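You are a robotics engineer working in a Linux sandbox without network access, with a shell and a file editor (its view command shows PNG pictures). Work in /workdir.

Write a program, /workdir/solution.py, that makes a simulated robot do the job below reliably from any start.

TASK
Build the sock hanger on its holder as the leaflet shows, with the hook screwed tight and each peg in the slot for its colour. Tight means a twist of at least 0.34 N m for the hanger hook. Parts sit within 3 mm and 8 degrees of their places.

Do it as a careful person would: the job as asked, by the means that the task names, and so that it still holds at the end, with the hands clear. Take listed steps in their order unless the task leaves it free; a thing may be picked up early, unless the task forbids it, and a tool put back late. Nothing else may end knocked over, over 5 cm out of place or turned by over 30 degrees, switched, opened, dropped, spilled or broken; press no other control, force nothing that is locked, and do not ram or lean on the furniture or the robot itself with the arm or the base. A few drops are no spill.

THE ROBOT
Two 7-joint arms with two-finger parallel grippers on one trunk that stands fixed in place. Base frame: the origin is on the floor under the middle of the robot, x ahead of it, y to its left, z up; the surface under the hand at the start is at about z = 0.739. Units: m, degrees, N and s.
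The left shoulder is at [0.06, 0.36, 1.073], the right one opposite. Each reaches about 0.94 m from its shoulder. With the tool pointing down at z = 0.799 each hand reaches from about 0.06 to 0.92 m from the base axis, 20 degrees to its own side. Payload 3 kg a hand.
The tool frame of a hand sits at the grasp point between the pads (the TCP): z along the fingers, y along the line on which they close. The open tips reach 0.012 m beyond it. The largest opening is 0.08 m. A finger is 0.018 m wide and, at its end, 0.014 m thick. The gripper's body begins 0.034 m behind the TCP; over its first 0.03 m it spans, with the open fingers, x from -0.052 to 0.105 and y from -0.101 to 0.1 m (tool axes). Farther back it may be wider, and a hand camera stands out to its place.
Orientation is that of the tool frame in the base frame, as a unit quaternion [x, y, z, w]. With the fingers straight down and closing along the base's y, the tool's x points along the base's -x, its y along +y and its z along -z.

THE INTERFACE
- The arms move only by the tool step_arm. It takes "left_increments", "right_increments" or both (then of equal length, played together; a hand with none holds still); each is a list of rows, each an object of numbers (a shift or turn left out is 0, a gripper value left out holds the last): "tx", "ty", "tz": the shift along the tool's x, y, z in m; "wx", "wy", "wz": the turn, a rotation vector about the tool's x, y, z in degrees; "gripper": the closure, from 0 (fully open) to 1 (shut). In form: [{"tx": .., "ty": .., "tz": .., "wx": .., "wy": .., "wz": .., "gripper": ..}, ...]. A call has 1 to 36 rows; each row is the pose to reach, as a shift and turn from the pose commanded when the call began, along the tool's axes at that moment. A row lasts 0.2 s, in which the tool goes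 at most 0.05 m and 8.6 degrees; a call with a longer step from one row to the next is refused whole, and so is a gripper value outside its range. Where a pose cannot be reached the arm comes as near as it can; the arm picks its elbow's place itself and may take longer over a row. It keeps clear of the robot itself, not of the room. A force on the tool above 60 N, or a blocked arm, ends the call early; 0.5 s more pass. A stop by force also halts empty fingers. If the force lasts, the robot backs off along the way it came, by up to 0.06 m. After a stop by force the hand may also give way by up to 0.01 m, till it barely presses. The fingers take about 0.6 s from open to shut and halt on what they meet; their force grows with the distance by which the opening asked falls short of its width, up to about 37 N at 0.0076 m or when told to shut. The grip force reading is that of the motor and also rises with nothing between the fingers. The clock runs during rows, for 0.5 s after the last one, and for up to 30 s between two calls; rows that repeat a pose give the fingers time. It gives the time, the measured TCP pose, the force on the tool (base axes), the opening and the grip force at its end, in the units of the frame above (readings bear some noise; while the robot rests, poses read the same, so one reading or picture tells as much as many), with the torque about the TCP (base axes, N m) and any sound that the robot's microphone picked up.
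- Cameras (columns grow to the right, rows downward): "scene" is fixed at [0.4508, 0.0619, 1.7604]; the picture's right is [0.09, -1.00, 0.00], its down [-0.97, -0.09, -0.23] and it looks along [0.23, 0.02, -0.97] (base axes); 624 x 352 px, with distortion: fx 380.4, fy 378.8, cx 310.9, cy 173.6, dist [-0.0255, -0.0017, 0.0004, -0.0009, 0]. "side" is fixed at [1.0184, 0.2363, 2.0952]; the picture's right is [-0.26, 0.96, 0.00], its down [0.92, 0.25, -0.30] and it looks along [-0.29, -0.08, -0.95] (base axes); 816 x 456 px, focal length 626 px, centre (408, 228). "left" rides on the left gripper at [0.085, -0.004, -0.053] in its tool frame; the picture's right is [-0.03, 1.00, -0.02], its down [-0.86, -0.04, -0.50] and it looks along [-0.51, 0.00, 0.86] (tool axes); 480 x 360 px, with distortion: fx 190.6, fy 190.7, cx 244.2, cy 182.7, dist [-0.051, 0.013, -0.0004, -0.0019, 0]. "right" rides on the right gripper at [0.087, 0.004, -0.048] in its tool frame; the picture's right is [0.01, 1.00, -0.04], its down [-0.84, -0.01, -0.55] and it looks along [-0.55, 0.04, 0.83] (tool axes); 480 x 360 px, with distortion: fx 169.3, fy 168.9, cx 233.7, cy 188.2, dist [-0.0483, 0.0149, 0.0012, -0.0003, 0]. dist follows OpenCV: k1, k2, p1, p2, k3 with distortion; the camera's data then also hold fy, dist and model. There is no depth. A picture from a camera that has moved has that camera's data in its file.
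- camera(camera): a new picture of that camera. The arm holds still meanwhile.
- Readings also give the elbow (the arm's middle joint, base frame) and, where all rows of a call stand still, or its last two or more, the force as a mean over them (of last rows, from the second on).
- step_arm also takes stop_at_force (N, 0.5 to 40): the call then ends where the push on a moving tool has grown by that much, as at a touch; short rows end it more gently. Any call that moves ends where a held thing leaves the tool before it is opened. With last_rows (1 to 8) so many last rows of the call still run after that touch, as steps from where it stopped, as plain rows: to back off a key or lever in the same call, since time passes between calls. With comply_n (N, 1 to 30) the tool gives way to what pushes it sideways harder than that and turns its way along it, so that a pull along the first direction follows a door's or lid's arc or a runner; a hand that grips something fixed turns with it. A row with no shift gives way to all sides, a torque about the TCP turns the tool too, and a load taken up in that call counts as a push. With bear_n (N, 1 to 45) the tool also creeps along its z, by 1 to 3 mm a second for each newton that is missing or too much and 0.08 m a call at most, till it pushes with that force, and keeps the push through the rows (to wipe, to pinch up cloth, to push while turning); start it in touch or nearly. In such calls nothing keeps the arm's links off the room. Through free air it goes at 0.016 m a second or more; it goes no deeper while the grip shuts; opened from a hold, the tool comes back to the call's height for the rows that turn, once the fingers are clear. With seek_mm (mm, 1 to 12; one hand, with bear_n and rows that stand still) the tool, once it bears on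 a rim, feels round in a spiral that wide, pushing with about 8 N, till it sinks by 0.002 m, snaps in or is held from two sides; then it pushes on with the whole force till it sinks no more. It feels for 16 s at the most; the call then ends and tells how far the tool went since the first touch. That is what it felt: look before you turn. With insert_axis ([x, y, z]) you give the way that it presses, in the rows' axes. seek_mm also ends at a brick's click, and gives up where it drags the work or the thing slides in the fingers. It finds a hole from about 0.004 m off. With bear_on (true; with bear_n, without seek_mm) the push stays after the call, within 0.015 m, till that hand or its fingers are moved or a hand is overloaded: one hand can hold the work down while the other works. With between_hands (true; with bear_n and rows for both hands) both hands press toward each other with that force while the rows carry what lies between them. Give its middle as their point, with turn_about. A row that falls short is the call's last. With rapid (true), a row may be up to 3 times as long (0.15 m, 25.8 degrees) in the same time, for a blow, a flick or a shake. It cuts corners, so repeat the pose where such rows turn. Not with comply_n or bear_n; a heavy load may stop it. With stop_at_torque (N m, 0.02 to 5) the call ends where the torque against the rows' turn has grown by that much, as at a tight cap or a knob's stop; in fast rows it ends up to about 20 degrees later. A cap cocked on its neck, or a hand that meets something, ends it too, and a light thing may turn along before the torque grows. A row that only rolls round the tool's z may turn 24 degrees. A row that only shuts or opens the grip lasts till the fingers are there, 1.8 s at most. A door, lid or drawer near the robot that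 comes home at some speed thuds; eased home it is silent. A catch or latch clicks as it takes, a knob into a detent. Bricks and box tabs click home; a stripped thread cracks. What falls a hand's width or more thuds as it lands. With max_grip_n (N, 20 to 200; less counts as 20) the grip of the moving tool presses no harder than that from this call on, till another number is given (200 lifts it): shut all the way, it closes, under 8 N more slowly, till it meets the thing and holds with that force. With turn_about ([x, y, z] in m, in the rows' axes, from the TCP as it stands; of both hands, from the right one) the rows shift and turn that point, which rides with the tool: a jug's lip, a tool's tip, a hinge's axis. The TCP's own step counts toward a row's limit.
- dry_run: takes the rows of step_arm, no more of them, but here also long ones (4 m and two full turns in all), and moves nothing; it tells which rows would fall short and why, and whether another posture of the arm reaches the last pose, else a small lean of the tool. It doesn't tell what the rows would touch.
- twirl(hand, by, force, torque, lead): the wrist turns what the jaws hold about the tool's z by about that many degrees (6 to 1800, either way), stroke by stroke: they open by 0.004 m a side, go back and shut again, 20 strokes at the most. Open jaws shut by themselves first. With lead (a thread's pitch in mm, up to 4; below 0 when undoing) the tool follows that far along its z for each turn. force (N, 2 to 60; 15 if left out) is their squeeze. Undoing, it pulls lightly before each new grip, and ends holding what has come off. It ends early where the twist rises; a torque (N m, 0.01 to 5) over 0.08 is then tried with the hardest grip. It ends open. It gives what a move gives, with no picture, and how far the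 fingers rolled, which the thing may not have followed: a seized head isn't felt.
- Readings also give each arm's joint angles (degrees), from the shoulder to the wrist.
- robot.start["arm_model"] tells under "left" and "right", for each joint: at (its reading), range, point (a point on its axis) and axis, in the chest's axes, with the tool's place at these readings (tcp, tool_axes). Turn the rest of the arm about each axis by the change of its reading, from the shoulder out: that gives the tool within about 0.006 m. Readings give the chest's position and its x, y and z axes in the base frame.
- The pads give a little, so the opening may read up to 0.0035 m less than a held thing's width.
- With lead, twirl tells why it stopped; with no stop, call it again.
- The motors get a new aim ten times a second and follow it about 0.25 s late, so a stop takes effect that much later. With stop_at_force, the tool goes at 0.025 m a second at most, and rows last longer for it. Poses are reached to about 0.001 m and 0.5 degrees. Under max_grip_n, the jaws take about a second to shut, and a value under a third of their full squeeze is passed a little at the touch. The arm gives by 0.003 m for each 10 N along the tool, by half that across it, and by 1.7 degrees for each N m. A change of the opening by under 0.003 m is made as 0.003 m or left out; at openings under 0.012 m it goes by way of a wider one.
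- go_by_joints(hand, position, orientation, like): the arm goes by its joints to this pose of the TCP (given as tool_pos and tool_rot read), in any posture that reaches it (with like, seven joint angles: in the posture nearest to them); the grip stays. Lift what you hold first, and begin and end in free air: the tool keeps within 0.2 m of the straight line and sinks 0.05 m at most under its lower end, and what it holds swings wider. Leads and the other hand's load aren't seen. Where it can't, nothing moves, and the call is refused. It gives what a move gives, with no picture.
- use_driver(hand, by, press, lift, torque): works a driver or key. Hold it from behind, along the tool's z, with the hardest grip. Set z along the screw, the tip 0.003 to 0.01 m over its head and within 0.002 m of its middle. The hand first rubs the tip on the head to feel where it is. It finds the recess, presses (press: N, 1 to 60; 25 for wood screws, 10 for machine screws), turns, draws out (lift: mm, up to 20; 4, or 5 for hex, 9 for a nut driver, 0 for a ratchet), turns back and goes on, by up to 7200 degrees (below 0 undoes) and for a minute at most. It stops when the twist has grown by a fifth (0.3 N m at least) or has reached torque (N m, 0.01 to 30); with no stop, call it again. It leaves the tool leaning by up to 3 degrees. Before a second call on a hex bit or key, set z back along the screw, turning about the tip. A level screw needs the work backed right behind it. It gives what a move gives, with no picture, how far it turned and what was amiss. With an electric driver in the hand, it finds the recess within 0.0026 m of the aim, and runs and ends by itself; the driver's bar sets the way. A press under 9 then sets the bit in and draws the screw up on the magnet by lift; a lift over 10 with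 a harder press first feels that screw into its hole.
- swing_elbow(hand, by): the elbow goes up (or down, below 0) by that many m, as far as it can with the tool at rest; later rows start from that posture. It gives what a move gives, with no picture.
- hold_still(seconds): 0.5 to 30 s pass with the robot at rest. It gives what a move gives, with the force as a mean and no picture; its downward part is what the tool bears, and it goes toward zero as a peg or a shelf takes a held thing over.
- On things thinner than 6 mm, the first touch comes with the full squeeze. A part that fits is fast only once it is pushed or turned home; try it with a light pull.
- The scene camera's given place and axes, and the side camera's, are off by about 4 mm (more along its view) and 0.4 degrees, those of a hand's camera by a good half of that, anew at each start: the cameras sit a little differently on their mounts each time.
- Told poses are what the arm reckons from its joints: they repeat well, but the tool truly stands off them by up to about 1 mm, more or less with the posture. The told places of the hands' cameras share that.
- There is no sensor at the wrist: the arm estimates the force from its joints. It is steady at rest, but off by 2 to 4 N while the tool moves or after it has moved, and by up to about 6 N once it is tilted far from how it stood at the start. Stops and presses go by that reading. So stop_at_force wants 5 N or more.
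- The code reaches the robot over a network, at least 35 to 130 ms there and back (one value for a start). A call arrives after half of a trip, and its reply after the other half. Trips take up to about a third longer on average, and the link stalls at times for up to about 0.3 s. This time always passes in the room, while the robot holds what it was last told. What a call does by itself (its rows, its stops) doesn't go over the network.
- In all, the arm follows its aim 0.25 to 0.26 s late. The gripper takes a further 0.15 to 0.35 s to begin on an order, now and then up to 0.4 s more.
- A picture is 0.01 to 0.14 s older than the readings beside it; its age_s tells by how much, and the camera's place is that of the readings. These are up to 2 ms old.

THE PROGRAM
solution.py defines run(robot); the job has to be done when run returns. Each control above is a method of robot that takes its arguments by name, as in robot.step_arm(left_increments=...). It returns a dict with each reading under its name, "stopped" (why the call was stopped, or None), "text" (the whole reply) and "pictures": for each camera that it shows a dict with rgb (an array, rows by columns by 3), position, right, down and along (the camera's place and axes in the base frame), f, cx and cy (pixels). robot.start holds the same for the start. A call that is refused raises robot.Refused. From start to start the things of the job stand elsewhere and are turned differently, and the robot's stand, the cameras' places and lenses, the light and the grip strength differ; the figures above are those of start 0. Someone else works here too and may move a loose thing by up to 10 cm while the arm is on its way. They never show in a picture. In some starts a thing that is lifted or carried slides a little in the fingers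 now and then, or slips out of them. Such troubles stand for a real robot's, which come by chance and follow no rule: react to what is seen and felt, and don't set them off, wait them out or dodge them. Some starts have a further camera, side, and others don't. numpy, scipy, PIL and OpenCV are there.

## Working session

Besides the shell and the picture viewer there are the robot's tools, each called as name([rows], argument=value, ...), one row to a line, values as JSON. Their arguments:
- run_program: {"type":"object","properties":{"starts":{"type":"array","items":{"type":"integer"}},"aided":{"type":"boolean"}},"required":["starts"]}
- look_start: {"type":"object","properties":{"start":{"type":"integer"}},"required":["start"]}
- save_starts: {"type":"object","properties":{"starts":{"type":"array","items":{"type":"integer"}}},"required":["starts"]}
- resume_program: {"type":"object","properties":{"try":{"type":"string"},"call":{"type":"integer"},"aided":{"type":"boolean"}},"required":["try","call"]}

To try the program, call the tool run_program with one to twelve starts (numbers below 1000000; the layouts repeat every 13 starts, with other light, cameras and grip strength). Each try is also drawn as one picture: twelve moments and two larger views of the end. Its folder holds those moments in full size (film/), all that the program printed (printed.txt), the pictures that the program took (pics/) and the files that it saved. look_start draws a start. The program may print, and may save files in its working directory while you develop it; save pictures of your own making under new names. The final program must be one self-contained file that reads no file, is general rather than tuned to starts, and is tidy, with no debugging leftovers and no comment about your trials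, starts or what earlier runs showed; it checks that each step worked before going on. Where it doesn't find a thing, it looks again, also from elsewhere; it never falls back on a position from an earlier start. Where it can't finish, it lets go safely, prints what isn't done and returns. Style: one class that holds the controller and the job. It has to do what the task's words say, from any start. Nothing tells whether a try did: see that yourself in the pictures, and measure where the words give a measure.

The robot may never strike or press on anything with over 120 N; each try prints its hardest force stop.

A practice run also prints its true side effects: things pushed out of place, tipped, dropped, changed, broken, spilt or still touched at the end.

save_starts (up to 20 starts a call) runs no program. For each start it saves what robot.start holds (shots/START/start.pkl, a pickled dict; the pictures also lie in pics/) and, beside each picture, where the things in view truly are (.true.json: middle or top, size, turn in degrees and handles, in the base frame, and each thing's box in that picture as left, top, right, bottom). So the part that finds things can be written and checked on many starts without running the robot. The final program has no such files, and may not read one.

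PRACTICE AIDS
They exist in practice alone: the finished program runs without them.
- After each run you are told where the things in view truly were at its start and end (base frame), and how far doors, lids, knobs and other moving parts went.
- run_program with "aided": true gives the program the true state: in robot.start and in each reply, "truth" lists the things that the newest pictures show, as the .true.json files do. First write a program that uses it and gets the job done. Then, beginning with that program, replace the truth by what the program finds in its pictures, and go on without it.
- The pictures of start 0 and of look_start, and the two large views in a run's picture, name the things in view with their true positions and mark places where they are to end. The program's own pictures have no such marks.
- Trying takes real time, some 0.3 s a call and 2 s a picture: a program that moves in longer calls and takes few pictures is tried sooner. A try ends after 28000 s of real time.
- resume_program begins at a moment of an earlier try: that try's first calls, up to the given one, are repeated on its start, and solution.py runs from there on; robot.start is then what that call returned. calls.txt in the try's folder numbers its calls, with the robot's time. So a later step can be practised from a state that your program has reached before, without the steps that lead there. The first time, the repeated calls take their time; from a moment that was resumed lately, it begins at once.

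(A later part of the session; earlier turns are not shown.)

```bash
cd /workdir && ls && wc -c src/* && head -c 28000 src/p6_job.py
```

```text
dev
log.txt
pics
runs
shots
solution.py
src
src_v015
src_v020
src_v023
src_v024
start0
tmp
  5509 src/p1_geom.py
 12503 src/p2_shapes.py
  9884 src/p3_vision.py
 24043 src/p4_find.py
 16730 src/p5_plan.py
 41397 src/p6_job.py
110066 total
# ------------------------------------------------------------------------------ the job

class HangerBuilder:
    """Drives the arms and builds the hanger."""

    def __init__(self, robot):
        self.robot = robot
        self.reading = robot.start
        self.mounts = {hand: np.eye(4) for hand in HANDS}
        self.balances = {hand: np.ones(3) for hand in HANDS}
        self.table, self.scale = TABLE_HEIGHT, 1.0
        self.holder = self.leaflet = self.ground = None
        self.parts, self.seats, self.failed_moves = [], [], []
        self.load = None
        self.aims = {hand: self.tool(hand) for hand in HANDS}

    # Moving

    def tool(self, hand):
        pose = shift(self.reading[hand + "_tool_pos"])
        pose[:3, :3] = Rotation.from_quat(self.reading[hand + "_tool_rot"]).as_matrix()
        return pose

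    def opening(self, hand):
        return self.reading[hand + "_grip_width"]

    def play(self, hand, poses, opening=None, **options):
        """Runs the tool through the poses; tells whether nothing stopped it."""
        for first in range(0, len(poses), 20):
            some = poses[first:first + 20]
            rows = rows_for(self.aims[hand], some)
            if opening is not None:
                rows = [{**row, "gripper": float(np.clip(1 - opening / FULL_OPENING, 0, 1))} for row in rows]
            self.reading = self.robot.step_arm(**{hand + "_increments": rows}, **options)
            if self.load and self.load.hand == hand:
                self.load.part.pose = self.tool(hand) @ self.load.in_tool
            followed = "stop_at_force" in options or "bear_n" not in options and self.arrived(hand, some[-1])
            if self.reading["stopped"] or not followed:
                self.aims[hand] = self.tool(hand)
                return False
            self.aims[hand] = blend(some[-1], self.tool(hand), 0 if "stop_at_force" in options else 0.3)
        return True

    def go(self, hand, target, step=0.04, **options):
        return self.play(hand, route(hand, self.aims[hand], target, step), **options)

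    def grip(self, hand, opening):
        return self.play(hand, [self.aims[hand]], opening)

    def hover(self, hand, pose, height):
        """A pose at least that far over another, where the hand may open wide."""
        heights = self.surroundings()[-1]
        return shift(max(height, lift_needed(hand, pose[None], FULL_OPENING, heights)[0] + 5 * MM) * Z) @ pose

    def height_over(self, hand, target):
        return self.tool(hand)[2, 3] - target[2, 3]

    def push(self, hand):
        return self.reading[hand + "_ft_force"][2]

    def press(self, hand, target, force):
        """Lowers the tool until it bottoms, with about that force at most; tells whether it reached the target."""
        def room():
            return float(np.clip(force - self.push(hand), 7, min(force, 40)))

        free = self.height_over(hand, target) < 4 * MM or self.go(hand, shift(4 * MM * Z) @ target, 5 * MM, stop_at_force=room())
        for _ in range(3):
            if free and self.height_over(hand, target) > MM:
                deeper = shift(-(self.height_over(hand, target) + 6 * MM) * Z) @ self.aims[hand]
                free = self.go(hand, deeper, 2 * MM, stop_at_force=room())
        self.relax(hand)
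        return self.height_over(hand, target) < 2.5 * MM

    def relax(self, hand):
        """Takes the push off a tool that bears on something, and leaves it where it is."""
        if self.push(hand) > 5:
            self.go(hand, shift(-MM * Z) @ self.tool(hand))

    def feel_in(self, hand, width=4):
        """Feels round for the hole on whose rim the load bears."""
        down = -self.aims[hand][2, :3]
        self.play(hand, [self.aims[hand]] * 3, bear_n=10, seek_mm=width, insert_axis=down.tolist())
        self.aims[hand] = shift(-GIVE_PER_NEWTON * self.push(hand) * Z) @ self.tool(hand)
        self.relax(hand)

    def work_in(self, hand, target, force):
        """Presses the tool down to the target, feeling for the way where it catches; tells whether it got there."""
        if self.press(hand, target, force):
            return True
        if self.load and not self.holding():
            return False
        self.feel_in(hand)
        return self.press(hand, shift((self.tool(hand) - target)[:3, 3] * (1, 1, 0)) @ target, max(force, 15))

    def others(self, *parts):
        return [other for other in self.parts if all(other is not part for part in parts)]

    def surroundings(self, *but):
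        return relief(self.others(*but), self.table, self.scale)

    def path_to(self, hand, target):
        """Poses that lead to the target over everything that is in the way."""
        start, load = self.aims[hand], self.load if self.load and self.load.hand == hand else None
        heights = self.surroundings(load and load.part)[-1]
        line = np.array([start] + route(hand, start, target, 0.015))
        lifts = np.max([lift_needed(hand, line, opening, heights) for opening in (0.01, 0.045, FULL_OPENING)], 0)
        if load:
            points = apply(load.in_tool, self.scale * part_points(load.part.kind))
            lifts = np.maximum(lifts, depth_in(heights, placed(line, points)).max(1))
        level = (line[:, 2, 3] + lifts).max() + 0.025 if len(line) > 3 else 0
        corners = [start] + [shift(max(level - pose[2, 3], 0) * Z) @ pose for pose in (start, target)] + [target]
        legs = [route(hand, a, b) + [b] for a, b in zip(corners, corners[1:]) if not np.allclose(a, b)]
        return sum(legs, [])[:-1] or [target]

    def arrived(self, hand, target):
        distance, angle = gap(self.tool(hand), target)
        return distance < 5 * MM and angle < 3

    def is_parked(self, hand):
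        return np.linalg.norm(self.tool(hand)[:3, 3] - PARKED * (1, SIDES[hand], 1)) < 0.03

    def park(self, hand):
        if not self.is_parked(hand):
            self.play(hand, self.path_to(hand, pointing_down(PARKED * (1, SIDES[hand], 1))))

    def straighten(self, hand):
        """Gives an arm its plain posture again if its elbow has wandered far to the side."""
        if abs(self.reading[hand + "_joint angles"][2]) > 55:
            self.park(hand)
            pose = {name: list(self.reading[hand + key]) for name, key in (("position", "_tool_pos"), ("orientation", "_tool_rot"))}
            with suppress(self.robot.Refused):
                self.reading = self.robot.go_by_joints(hand=hand, like=PARKED_JOINTS, **pose)
                self.aims[hand] = self.tool(hand)

    def travel(self, hand, target, opening=None):
        """Takes a hand to a pose in free air, with the other hand out of the way; an empty one feels its way down."""
        self.park(HANDS[hand == "left"])
        if self.load is None:
            self.straighten(hand)
        descent = 0 if self.load else max(self.table + CLEAR_HEIGHT - target[2, 3], 0)
        over = shift(descent * Z) @ target
        if not self.play(hand, self.path_to(hand, over), opening) and not self.reading["stopped"]:
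            self.play(hand, self.path_to(hand, over), opening)
        if descent and self.arrived(hand, over):
            self.go(hand, target, 5 * MM, stop_at_force=12)
        return self.arrived(hand, target)

    # Looking

    def look(self, hand):
        picture = self.robot.camera(camera=hand)["pictures"][hand]
        return make_view(picture, hand, self.tool(hand), self.opening(hand), self.mounts[hand], self.balances[hand])

    def look_at(self, point, distance, yaw=0.0, pitch=0.0, hands=HANDS):
        """A picture of a point from about that distance, with the tool turned about so."""
        options = np.array(list(product(range(-40, 41, 20), (-10, 0, 10, 20, 30), (20, 30, 40), (1, 1.25, 1.6, 2, 2.6))))
        tools = np.array([pointing_down(point, yaw + more, lean)
                          @ shift(-CAMERA_IN_TOOL - times * distance * turn(Y, -angle)[:3, 2])
                          for more, lean, angle, times in options])
        prices = np.abs(options - (0, pitch, 30, 1)) @ (1 / 20, 1 / 10, 1 / 20, 6)
        maps = self.surroundings()
        costs = np.array([prices + pose_costs(hand, shift(-0.02 * Z) @ tools, FULL_OPENING, maps)
                          + 2 * self.is_parked(hand) for hand in hands])
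        number, best = np.unravel_index(costs.argmin(), costs.shape)
        if np.isfinite(costs.min()):
            self.travel(hands[number], tools[best], FULL_OPENING)
        return self.look(hands[number])

    def overview(self, attempt):
        """Pictures of the whole table, from somewhat other places at each attempt."""
        views = []
        for hand, x, y in OVERVIEW:
            place = (x, y, 1.05) + 0.05 * np.sin(2 * attempt) * (X + Y)
            self.travel(hand, pointing_down(place, 0, -10), FULL_OPENING)
            views.append(self.look(hand))
        return views

    def survey(self):
        """Finds the holder, calibrates the hand cameras on it and finds all other things."""
        views = []
        for attempt in range(3):
            views += self.overview(attempt)
            for hand in HANDS:
                self.balances[hand][:] = white_balance([view.rgb for view in views if view.hand == hand])
            if self.holder is None:
                views += self.calibrate(views)
            if self.holder is not None:
                self.parts = [self.holder] + find_racks(views, self.table, self.scale)
                self.leaflet = find_leaflet(views, self.table, self.scale, self.parts)
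                pegs = [part for part in self.parts if part.kind == "peg"]
                tops = [colour_at(views, apply(peg.pose, MM * SIZE.head_height * Z)) for peg in pegs]
                if self.leaflet is not None and sum(top is not None for top in tops) == 12:
                    break
        else:
            raise RuntimeError("the holder, the racks or the leaflet can't be found")
        for peg, colour in zip(pegs, share_out_colours(tops)):
            peg.colour = colour
        self.parts.append(self.leaflet)
        missing = []
        for kinds, colour in ((["hub", "hook"], "teal"), (["arm"] * 4, "white")):
            for part in find_loose(kinds, colour, views, self.table, self.scale, self.parts):
                self.parts.append(part)
                kinds.remove(part.kind)
            missing += [new_part(kind, self.holder.pose, colour) for kind in kinds]
        self.ground = table_top(self.parts, self.holder.pose[:3, 3], self.scale)
        for part in missing:
            self.search(part)

    def calibrate(self, views):
        """Measures the holder, the kit's scale and the cameras' mounts from close by."""
        found = fit_holder(holder_guesses(views), views)
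        if found.share < 0.45:
            return []
        pose = found.holder.pose
        leaflet = find_leaflet(views, pose[2, 3], found.scale, [found.holder])
        self.parts = [part for part in (found.holder, leaflet) if part is not None]
        close = [self.look_at(apply(pose, 0.04 * Z), distance, SIDES[hand] * yaw, pitch, [hand]) for hand in HANDS
                 for distance, yaw, pitch in ((0.21, 45, 0), (0.21, 0, 20), (0.19, -45, 0), (0.21, -120, 0))]
        found = fit_holder([shift(lift * MM * Z) @ pose for lift in (-7, 0, 7)], views + close)
        if found.share > 0.55:
            self.holder, self.scale, self.table = found.holder, found.scale, found.holder.pose[2, 3]
            for hand in HANDS:
                self.mounts[hand][:] = found.mounts[hand]
        return close

    def read_leaflet(self):
        for yaw in (0, 25, -25):
            order = read_plan(self.look_at(apply(self.leaflet.pose, PLAN_VIEW), 0.2, yaw, 15), self.leaflet)
            if order is not None:
                return order
        raise RuntimeError("the leaflet's colours can't be read")

    def lay_out(self, colours):
        """The seats of all parts, grouped in the leaflet's steps."""
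        s, size = SIZE, self.scale * MM

        def seat(kind, colour, name, on, place, depth, yaw=0):
            return new_place(turn(Z, yaw) @ shift(size * place), on, size * depth, kind=kind, colour=colour, name=name)

        holder = new_place(self.holder.pose, part=self.holder)
        hub = seat("hub", "teal", "hub", holder, (s.socket_top - s.hub_bottom) * Z, s.hub_bottom)
        arm_place = (s.hub_hole_at - s.tenon_at) * X + s.arm_seat * Z
        arms = [seat("arm", "white", f"arm {n + 1}", hub, arm_place, s.hub_top - s.arm_seat, 90 * n) for n in range(4)]
        hook_height = s.arm_seat + s.arm_top
        hook = seat("hook", "teal", "hook", hub, hook_height * Z, s.stud_top - hook_height)
        pegs = [[seat("peg", colour, f"{colour} peg of {arm.name}", arm,
                      (s.slot_first + slot * s.slot_pitch) * X + s.arm_top * Z, s.peg_length) for arm in arms]
                for slot, colour in enumerate(colours)]
        return [[hub], arms, [hook], *pegs]

    def with_pegs(self, part):
        """A part together with the pegs that hang in it."""
        return [part] + [peg for peg in self.parts if peg.carrier is part]

    def refit(self, body, views, freedom, guesses=None, pivot=None):
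        """Fits parts anew from guessed poses of the first one; tells whether the pictures show them."""
        trials = [[new_part(part.kind, guess @ inverse(body[0].pose) @ part.pose) for part in body]
                  for guess in guesses or [body[0].pose]]
        results = [fit(trial, views, self.scale, freedom, (6, 4, 3, 2, 2), self.others(*body),
                       None if pivot is None else shift(apply(trial[0].pose, pivot))) for trial in trials]
        shares = [result.share * (result.count >= 12) for result in results]
        if max(shares) > 0.55:
            for part, found in zip(body, trials[np.argmax(shares)]):
                part.pose = found.pose
        return max(shares) > 0.55

    def follow(self, place, views):
        """Measures anew a part that sits in its place, within the play that it has there."""
        part, tenon = place.part, self.scale * MM * SIZE.tenon_at * X
        if part.kind == "rack":
            return self.refit(self.with_pegs(part), views, (2, 2, 0, 0, 0, 1.5))
        if part.kind != "arm":
            turns = [pose_of(place) @ turn(Z, angle) for angle in (0, -2, 2)]
            return self.refit([part], views, (0.5, 0.5, 0, 0, 0, 1.5), turns)
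        swings = [pose_of(place) @ shift(tenon) @ turn(Z, angle) @ shift(-tenon) for angle in range(-9, 10, 3)]
        return self.refit(self.with_pegs(part), views, (1.5, 1.5, 0, 0, 0, 2), [part.pose] + swings, tenon)

    def shows_colour(self, part, views):
        if part.kind == "peg" and part.pose[2, 2] > 0.9:
            rgb = colour_at(views, apply(part.pose, MM * SIZE.head_height * Z))
            return rgb is not None and nearest_colour(rgb) == part.colour
        matches = [evidence(view, part.colour, self.table, self.scale, self.others(part)) for view in views]
        score, area = silhouette_score(part, views, matches, self.scale)
        return score > 0.2 * area

    def confirm(self, part, views):
        """Tells whether a loose part still is about where it was, and measures it anew."""
        if part.carrier is not None:
            shown = self.refit(self.with_pegs(part.carrier), views, (3, 3, 0, 0, 0, 2))
        else:
            lean = 0 if is_upright(part) else 1
            guesses = look_alikes(part) if abs(part.pose[2, 2]) > 0.7 else None
            shown = self.refit([part], views, (4, 4, lean / 5, lean, lean, 4), guesses)
        in_shade = part.kind == "arm" and abs(part.pose[2, 0]) > 0.9
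        return shown and (in_shade or self.shows_colour(part, views))

    def search(self, part):
        """Looks for a part that isn't where it was thought to be: first around there, then all over the table."""
        rack, near, tried = part.carrier, np.r_[part.pose[:2, 3], self.table], []
        self.parts = self.others(part) if rack is None else self.parts
        views = [self.look_at(near, 0.3, yaw) for yaw in (-70, 70)]
        if rack is not None and rack.kind == "rack":
            if refind_rack(self.with_pegs(rack), views, self.table, self.scale, self.parts) and self.confirm(part, views):
                return True
        self.parts, part.carrier = self.others(part), None
        for attempt in range(3):
            views += self.overview(attempt - 1) if attempt else []
            ground = cv2.dilate(self.ground, np.ones((61 + 70 * attempt,) * 2))
            places = colour_spots(part.colour, views, near, ground, self.scale, self.parts)
            for place in [place for place in places if all(np.linalg.norm(place - other) > 0.04 for other in tried)][:3]:
                close = [self.look_at(place, 0.16, yaw) for yaw in (-110, 0, 110)]
                part.pose = find_tumbled(part, close, place, self.table, self.scale, self.parts)
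                if part.pose is not None:
                    self.take_note(part, close[-1])
                    return True
                views += close
                tried += [place] if attempt else []
        return False

    def take_note(self, part, view):
        """Adds a part that was found again; a peg may have dropped into a slot, and its own slot is as good as any."""
        empty = [seat for seat in self.seats if seat.kind == "peg" and seat.part is None]
        for slot in self.rack_slots() + empty if part.kind == "peg" and part.pose[2, 2] > 0.95 else ():
            *aside, height = (inverse(pose_of(slot)) @ part.pose)[:3, 3]
            if np.linalg.norm(aside) < 8 * MM and -5 * MM < height < 50 * MM:
                part.pose, part.carrier = shift(max(height, 0) * Z) @ pose_of(slot), slot.on.part
                self.parts.append(part)
                if slot.colour == part.colour and self.sits(part, slot, view):
                    slot.part = part
                elif slot.colour is not None and height < 15 * MM:
                    raise RuntimeError(f"a {part.colour} peg is stuck halfway in a slot")
                return
        self.parts.append(part)

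    # Planning

    def rack_slots(self):
        """The empty slots of the racks."""
        slots = [new_place(local, new_place(rack.pose, part=rack), self.scale * MM * SIZE.peg_length, colour=None)
                 for rack in self.parts if rack.kind == "rack" for local in rack_places(np.eye(4), self.scale)]
        return [slot for slot in slots if all(gap(pose_of(slot), other.pose)[0] > 0.015 for other in self.parts)]

    def stations(self, part, maps):
        """Places where a part can be put down to be taken anew, each with a way round for it."""
        places = []
        if part.kind != "peg" or part.pose[2, 2] < 0.9:
            spots = map(new_place, free_spots(part, maps, self.ground, self.holder.pose[:3, 3], self.scale))
            places += [(spot, way) for spot in spots for way in ways_down(part, spot.local, self.scale)]
        if part.kind == "peg":
            places += product(self.rack_slots(), ways_in("peg"))
        return places

    def way_out(self, part, others):
        """The shift that gets a part out from under the others, or None."""
        if part.carrier is not None:
            return 0 * Z
        roofs, walls = (relief([other for other in others if other.kind not in kinds], self.table, self.scale)[0]
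                        for kinds in (["holder"], ["hub", "arm", "hook"]))
        return way_free(part, self.scale, roofs, walls, self.holder.pose[:3, 3])

    def taking_costs(self, part, grips, *more):
        """Costs by hand and grip of taking a part from among the others, and more."""
        others = self.others(part) + list(more)
        way = self.way_out(part, others)
        if way is None:
            return np.full((len(HANDS), len(grips.poses)), np.inf)
        poses = [shift(share * way) @ part.pose for share in np.linspace(0, 1, 5 if way.any() else 1)]
        costs = holding_costs(poses, grips, relief(others, self.table, self.scale)).max(0) + REGRIP_COST * way.any()
        for failed in self.failed_moves:
            if failed.part is part:
                costs[HANDS.index(failed.hand)] += [3 * (gap(grip, failed.grip)[1] < 8) for grip in grips.poses]
        return costs

    def plan(self, part, seats, aside=False):
        """For each seat, the part's next move on its cheapest way there.

        With aside, that move ends on a spot that will stay clear of the hanger.
        """
        grips, maps = firm_grips(part.kind, self.scale), self.surroundings(part)
        start = self.taking_costs(part, grips)
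        ends = [[(seat, way) for way in ways_in(part.kind)] for seat in seats]
        goals = [ending_costs(ways, grips, maps) + fitting_costs(part.kind, ways, grips) for ways in ends]
        moves = [cheapest_move(part, grips, ways, start + costs + (np.inf if aside else 0)) for ways, costs in zip(ends, goals)]
        if max(move.cost for move in moves) < 2 * REGRIP_COST:
            return moves
        if aside:
            maps = relief(self.others(part) + [stand_in(seat) for seat in self.seats[:5]], self.table, self.scale)
        stops = self.stations(part, maps)
        stop_costs = ending_costs(stops, grips, maps)
        onward = np.array([onward_costs(costs, stops, stop_costs) for costs in goals])[..., None, None]
        moves = [cheapest_move(part, grips, stops, start + stop_costs + rest, move) for move, rest in zip(moves, onward)]
        if min(move.cost for move in moves) < ROUGH_COST or part.carrier is not None:
            return moves
        grips = rough_grips(part, self.scale)
        best = np.argsort(self.taking_costs(part, grips).min(0))[:60]
        grips = grip_set(*(values[best] for values in vars(grips).values()))
        totals = self.taking_costs(part, grips) + ending_costs(stops, grips, maps) + ROUGH_COST / 2
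        totals[[place.on is not None or tilt_between(place.local @ way, part.pose) > 3 for place, way in stops]] = np.inf
        return [cheapest_move(part, grips, stops, totals + rest.clip(0, ROUGH_COST), move) for move, rest in zip(moves, onward)]

    def hemmed_in_by(self, seat, loose):
        """The loose parts that will be hard to take once a seat is filled."""
        near = [part for part in loose if seat.kind in ("hub", "arm") and part.kind in ("arm", "hook")
                and gap(part.pose, pose_of(seat))[0] < 0.28]
        return [part for part, grips in ((part, firm_grips(part.kind, self.scale)) for part in near)
                if self.taking_costs(part, grips, stand_in(seat)).min() >= self.taking_costs(part, grips).min() + 5]

    def next_move(self, seats):
        """The move to make for a step's empty seats, with the loose parts shared out among them, or None."""
        loose = self.others(*(seat.part for seat in self.seats))
        wanted = [part for part in loose if (part.kind, part.colour) == (seats[0].kind, seats[0].colour)]
        in_the_way = [self.hemmed_in_by(seat, loose) for seat in seats]
        options = [self.plan(part, seats) for part in wanted]
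        costs = np.reshape([[min(move.cost, 1000) for move in row] for row in options], (-1, len(seats)))
        allowed = [(i, j) for i, j in np.argwhere(costs < 1000) if all(part is wanted[i] for part in in_the_way[j])]
        shared_out = [pair for pair in zip(*linear_sum_assignment(costs)) if pair in allowed and costs[pair] < ROUGH_COST / 2]
        if allowed:
            i, j = max(shared_out, key=costs.item) if shared_out else min(allowed, key=costs.item)
            return options[i][j]
        moves = [move for part in loose if any(part is other for other in sum(in_the_way, [])) for move in
                 self.plan(part, [seat for seat in self.seats if seat.kind == part.kind and seat.part is None], aside=True)]
        moves = [move for move in moves if np.isfinite(move.cost)] or [options[i][j] for i, j in np.argwhere(costs < 1000)]
        return min(moves, key=lambda move: move.cost, default=None)

    # Handling parts

    def holding(self):
        return self.opening(self.load.hand) > 2.5 * MM

    def reach_for(self, hand, target, opening):
        """Brings the open fingers down round a part; tells whether nothing was in their way."""
        self.grip(hand, opening)
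        if self.go(hand, shift(0.04 * Z) @ target, 0.02):
            self.go(hand, target, 5 * MM, stop_at_force=9)
        return gap(self.tool(hand), target)[0] < 3 * MM

    def pick(self, move):
        """Takes the part; gives None if it has to be planned for anew, else whether it is held."""
        hand, part = move.hand, move.part
        above = self.hover(hand, part.pose @ move.grip, 0.06)
        if self.travel(hand, above, FULL_OPENING) and not self.confirm(part, [self.look(hand)]):
            if not self.confirm(part, [self.look_at(middle_of(part, self.scale), 0.2, yaw) for yaw in (-45, 45)]):
                self.search(part)
                return None
            self.travel(hand, above, FULL_OPENING)
        if not self.arrived(hand, above):
            return False
        target, way = part.pose @ move.grip, self.way_out(part, self.others(part))
        cost = pose_costs(hand, target[None], move.opening, self.surroundings(part))[0]
        if way is None or np.isinf(cost) or gap(above, target)[1] > 20:
            return None
        if self.reach_for(hand, target, move.opening):
            self.grip(hand, 0.0)
            self.load = Record(move=move, part=part, hand=hand, in_tool=inverse(move.grip), way_out=way)
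            if self.holding() and (move.rough or abs(self.opening(hand) - move.width) < 3.5 * MM):
                return True
        self.let_go(move)
        return False

    def lift_out(self, move):
        hand, part = move.hand, move.part
        if self.load.way_out.any():
            self.go(hand, shift(DRAG_HEIGHT * Z) @ self.aims[hand], 5 * MM, stop_at_force=6)
            self.go(hand, shift(self.load.way_out) @ self.aims[hand], 5 * MM, stop_at_force=10)
        self.go(hand, shift((0.025 if part.carrier is None else 0.085) * Z) @ self.aims[hand], 0.012)
        part.carrier = None

    def aim(self, move):
        """Brings the load over its place by a picture that shows both; gives the tool's end pose, or None."""
        hand, part, place = move.hand, move.part, move.place
        above = shift((0.03 if place.on is None else place.depth + 8 * MM) * Z)
        target = pose_of(place) @ move.way @ inverse(self.load.in_tool)
        for _ in range(3):
            if not (self.holding() and self.travel(hand, above @ target) and self.holding()):
                return None
            if place.on is None:
                return target
            view = self.look(hand)
            if part.kind != "peg":
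                self.load.in_tool = measure_held(part, view, self.scale, self.others(part))
            self.follow(place.on, [view])
            before, target = target, pose_of(place) @ move.way @ inverse(self.load.in_tool)
            distance, angle = gap(before, target)
            if distance < 4 * MM and angle < 3:
                break
            nearly_in = shift((3 * MM + place.depth / 6) * Z) @ target
            if np.isinf(pose_costs(hand, nearly_in[None], move.opening, self.surroundings(part))[0]):
                return None
        self.play(hand, route(hand, self.aims[hand], above @ target, 5 * MM) + [above @ target])
        return target if self.holding() else None

    def insert_peg(self, move, target):
        """Lowers a peg into a slot, trying a little to each side while it lands on the rim.

        Once in, it stays: drawing it out of the push fit would lift the hanger.
        """
        hand, slot = move.hand, pose_of(move.place)
        for aside in PROBES:
            tried = shift(slot[:3, :2] @ aside) @ target
            entry, rim = (shift((height - move.way[2, 3]) * Z) @ tried for height in (PUSH_FIT_LENGTH, move.place.depth))
            if aside.any():
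            
```

```bash
cd /workdir && tail -c +28001 src/p6_job.py
```

```text
    self.play(hand, [shift(6 * MM * Z) @ pose for pose in (self.aims[hand], self.aims[hand], rim, rim)])
            free = self.go(hand, entry, 5 * MM, stop_at_force=7)
            if self.height_over(hand, rim) < -4 * MM:
                if not free and self.holding():
                    self.feel_in(hand, 3)
                if self.holding():
                    self.press(hand, tried, 7 if move.place.on.part.kind == "rack" else PUSH_FIT_FORCE)
                return True
            if not self.holding():
                break
        return False

    def insert(self, move, target):
        """Lowers the load into its place, feeling for the way where it catches; tells whether it went in."""
        hand, place = move.hand, move.place
        if place.on is None:
            self.press(hand, target, 7)
            return self.holding()
        if move.part.kind == "peg":
            return self.insert_peg(move, target)
        if move.part.kind == "hook":
            target = shift((place.depth - MM) * Z) @ target
        return self.work_in(hand, target, 7) and self.holding()

    def deliver(self, move):
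        """Puts the load in its place, aiming anew each time that it misses; tells whether it is in."""
        for _ in range(3):
            target = self.aim(move)
            if target is None:
                return False
            if self.insert(move, target):
                return True
            self.go(move.hand, shift((move.place.depth + 8 * MM) * Z) @ self.aims[move.hand], 0.012)
        return False

    def put_aside(self, move):
        """Changes a move so that it puts the load down to be taken anew, and does so; tells whether it is down."""
        maps = self.surroundings(move.part)
        stops = self.stations(move.part, maps)
        tools = np.reshape([pose_of(place) @ way @ inverse(self.load.in_tool) for place, way in stops], (-1, 4, 4))
        costs = pose_costs(move.hand, shift(3 * MM * Z) @ tools, move.opening, maps)
        while self.holding() and np.isfinite(costs).any():
            best = costs.argmin()
            move.place, move.way = stops[best]
            if self.deliver(move):
                return True
            costs[np.linalg.norm((tools - tools[best])[:, :3, 3], axis=1) < 0.04] = np.inf
        return False

    def let_go(self, move):
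        self.load = None
        if self.opening(move.hand) < move.opening - 2 * MM:
            self.grip(move.hand, max(move.opening, self.opening(move.hand) + 8 * MM))
        self.go(move.hand, self.hover(move.hand, self.aims[move.hand], 0.045), 0.015)

    def twist(self, hand):
        return self.reading[hand + "_wrist_torque"][2]

    def tighten(self, hand, idle_twist):
        """Turns the held hook on by single degrees; tells whether the twist rose to tight."""
        for _ in range(25):
            self.play(hand, [self.aims[hand] @ turn(Z, 1.0)])
            twists = [self.twist(hand) - idle_twist]
            while len(twists) < 3 and np.mean(twists) > TIGHT_TWIST - 0.1:
                self.play(hand, [self.aims[hand]])
                twists.append(self.twist(hand) - idle_twist)
            if len(twists) == 3 and np.mean(twists) > TIGHT_TWIST:
                return True
        return False

    def screw(self, move):
        """Runs the hook down the stud in half turns, letting go of its ring to go back; tells whether it is tight."""
        hand, hook, idle_twists = move.hand, move.part, [self.twist(move.hand)]
        pose = shift([*pose_of(move.place)[:2, 3], hook.pose[2, 3]]) @ turn(Z, heading(hook.pose[:3, 0]))
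        grip = inverse(pose) @ self.aims[hand]
        for stroke in range(22):
            by = max(SIDES[hand] * posture(hand, pose @ grip).roll + 100, 10)
            turns = [pose @ turn(Z, -angle) @ shift(-self.scale * THREAD_LEAD * angle / 360 * Z)
                     for angle in np.linspace(0, by, int(by / 8) + 2)]
            if self.play(hand, [shift(-MM * Z) @ turned @ grip for turned in turns], stop_at_torque=0.3):
                idle_twists.append(self.twist(hand))
            elif self.holding() and self.tighten(hand, np.median(idle_twists)):
                return True
            pose = shift(turns[-1][:3, 3]) @ turn(Z, heading(hook.pose[:3, 0]))
            grip = max((move.grip, move.grip @ turn(Z, 180)), key=lambda g: SIDES[hand] * posture(hand, pose @ g).roll)
            load, self.load, hook.pose = self.load, None, pose
            self.grip(hand, 0.06)
            self.go(hand, pose @ grip)
            if stroke % 3 == 1 and self.refit([hook], [self.look(hand)], (0.3, 0.3, 3, 0, 0, 5)):
                pose = shift([*pose[:2, 3], hook.pose[2, 3]]) @ turn(Z, heading(pose[:3, 0]))
                self.go(hand, pose @ grip)
            self.grip(hand, 0.0)
            self.load, load.in_tool = load, inverse(grip)
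            if not self.holding():
                break
        return False

    def height_in_place(self, part, place, view):
        """How far over its place a picture shows the part, or None if it isn't there."""
        self.follow(place.on, [view])
        wanted = pose_of(place)
        if part.kind == "hook":
            wanted = shift(wanted[:3, 3]) @ turn(Z, heading(part.pose[:3, 0]))
        guesses = [shift(z * MM * Z) @ wanted for z in range(0, 30 if part.kind == "peg" else 1, 4)]
        freedom = {"arm": (2, 2, 2, 0.3, 0.3, 3), "peg": (0.2, 0.2, 2, 0, 0, 0)}.get(part.kind, (0.2, 0.2, 2, 0, 0, 3))
        if not (self.refit([part], [view], freedom, guesses) and self.shows_colour(part, [view]) and is_upright(part)):
            return None
        return part.pose[2, 3] - wanted[2, 3]

    def push_home(self, peg, place):
        """Presses on the middle of a peg's head with the tips of the shut fingers."""
        top = apply(pose_of(place), self.scale * MM * SIZE.head_height * Z)
        tools = np.array([pointing_down(top, yaw, pitch) @ shift(-TIP_EDGE * (np.sign(pitch), 1, 1))
                          for yaw, pitch in product(range(0, 360, 10), (0, -15, 15))])
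        maps = self.surroundings(peg)
        costs = np.array([pose_costs(hand, tools, 0.0, maps) + self.is_parked(hand) for hand in HANDS])
        number, best = np.unravel_index(costs.argmin(), costs.shape)
        hand, target = HANDS[number], tools[best]
        if np.isfinite(costs.min()) and self.travel(hand, self.hover(hand, target, 0.045), 0.0):
            self.work_in(hand, target, PUSH_FIT_FORCE)
            self.go(hand, self.hover(hand, target, 0.045), 0.015)

    def sits(self, part, place, view):
        """Tells whether the part is in its place, looking again if in doubt; a peg that stands proud is pushed home."""
        for yaw in (0, 60, -60, None):
            height = self.height_in_place(part, place, view)
            if height is not None and abs(height) < (1.8 if part.kind == "peg" else 2.5) * MM:
                part.pose = levelled(shift(-height * Z) @ part.pose)
                return True
            if yaw is None:
                return False
            if place.on.part.kind == "arm" and (height is not None or yaw and self.follow(place.on, [view])):
                self.push_home(part, place)
            view = self.look_at(pose_of(place)[:3, 3], 0.16, yaw)

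    def carry_out(self, move):
        """Takes a part to its place, and sees that it is there or else where it went; tells whether all went to plan."""
        hand, part = move.hand, move.part
        picked = self.pick(move)
        if not picked:
            self.failed_moves += [move] if picked is False else []
            return False
        done = part.kind == "hook" and move.place.on is not None and gap(part.pose, pose_of(move.place))[0] < 0.016
        if not done:
            self.lift_out(move)
            done = self.deliver(move)
        if not done and self.grip(hand, 0.0) and self.holding():
            self.failed_moves.append(move)
            done = self.put_aside(move)
        place = move.place
        if done and part.kind == "hook" and place.on is not None:
            done = self.screw(move)
        self.let_go(move)
        if done and place.on is None and not move.rough:
            part.pose = pose_of(place)
        elif done and place.on is not None and self.sits(part, place, self.look(hand)):
            place.part = part
            part.carrier = place.on.part if part.kind == "peg" else None
        else:
            self.search(part)
            return False
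        return True

    def inspect(self):
        """Sees that the hub and the arms are still in their seats, and looks for those that aren't."""
        hub, doubtful = self.seats[0], [seat for seat in self.seats[:5] if seat.part is not None]
        for yaw in (0, 50, -50) if doubtful else ():
            view = self.look_at(apply(self.holder.pose, 0.08 * Z), 0.22, yaw, -10)
            self.follow(hub.on, [view])
            shown = [seat for seat in doubtful if self.follow(seat, [view])]
            doubtful = [seat for seat in doubtful if not any(seat is other or seat is hub for other in shown)]
            if not doubtful:
                return
        if self.seats[5].part is not None:
            raise RuntimeError("the hanger has come off its holder")
        lost = [seat.part for seat in doubtful]
        self.parts = self.others(*lost)
        for seat, part in zip(doubtful, lost):
            seat.part = None
            self.search(part)

    def square_up(self):
        """Lines the hub and the arms up with the holder; they all have some play. Tells whether they are square."""
        hub, *arms = self.seats[:5]
        extras = np.zeros(len(arms))
        for attempt in range(13):
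            turns = np.array([heading((inverse(pose_of(hub) @ arm.local) @ arm.part.pose)[:3, 0]) for arm in arms])
            hub_turn = heading((inverse(pose_of(hub)) @ hub.part.pose)[:3, 0])
            error = max(np.abs(turns).max(), np.abs(turns - hub_turn).max() / 2.7)
            if attempt == 12 or error < 0.8 + 0.03 * attempt:
                return error < 1.5
            worst = np.abs(turns - hub_turn / 3).argmax()
            side = np.sign(hub_turn / 3 - turns[worst])
            self.swing(arms[worst], side * SOCKET_PLAY + extras[worst])
            extras[worst] += 0.7 * side
            self.inspect()

    def swing(self, seat, beyond):
        """Leads an arm by a peg beyond its line and back onto it; clamped, it turns in the hub only at the hub's stop."""
        centre, grips, moves = pose_of(seat.on), firm_grips("peg", self.scale), []
        motions = [centre @ turn(Z, angle) @ seat.local @ inverse(seat.part.pose) for angle in (beyond, 0)]
        for peg in self.with_pegs(seat.part)[1:]:
            costs = holding_costs([peg.pose] + [motion @ peg.pose for motion in motions], grips, self.surroundings(peg)).max(0)
            costs += [[self.is_parked(hand) - 200 * gap(peg.pose, centre)[0]] for hand in HANDS]
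            moves.append(cheapest_move(peg, grips, [(seat, np.eye(4))], costs[None]))
        move = min(moves, key=lambda move: move.cost)
        if np.isinf(move.cost):
            return
        hand, target = move.hand, shift(2 * MM * Z) @ move.part.pose @ move.grip
        if self.travel(hand, self.hover(hand, target, 0.05), move.opening):
            if self.reach_for(hand, target, move.opening):
                self.grip(hand, 0.0)
                for motion in motions:
                    self.go(hand, motion @ target, 2 * MM, stop_at_force=20)
            self.let_go(move)

    # The job

    def advance(self, step):
        """Makes one move toward filling the seats of a step of the leaflet."""
        kind, colour, empty = step[0].kind, step[0].colour, [seat for seat in step if seat.part is None]
        move = self.next_move(empty)
        if move is None:
            known = sum((part.kind, part.colour) == (kind, colour) for part in self.parts)
            if known == len(step) or not self.search(new_part(kind, self.holder.pose, colour)):
                raise RuntimeError(f"no {colour} {kind} can be brought to its seat")
        elif not self.carry_out(move) or all(seat.part is not None for seat in step):
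            self.inspect()

    def build(self):
        self.survey()
        steps = self.lay_out(self.read_leaflet())
        self.seats = sum(steps, [])
        for _ in range(MOST_MOVES):
            open_steps = [step for step in steps if any(seat.part is None for seat in step)]
            if not open_steps:
                break
            self.advance(open_steps[0])
        else:
            raise RuntimeError("too many moves went wrong")
        if not self.square_up():
            raise RuntimeError("the arms don't line up with the holder")

    def work(self):
        """Builds the hanger as far as that can be done, and ends with the hands empty and clear."""
        try:
            self.build()
        except (RuntimeError, self.robot.Refused) as trouble:
            empty = ", ".join(seat.name for seat in self.seats if seat.part is None) if self.seats else "all"
            print(f"The hanger isn't finished: {trouble}. Parts not in place: {empty or 'none'}.")
            if self.load is not None:
                self.put_aside(self.load.move)
                self.let_go(self.load.move)
        for hand in HANDS:
            self.park(hand)


def run(robot):
    HangerBuilder(robot).work()
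```

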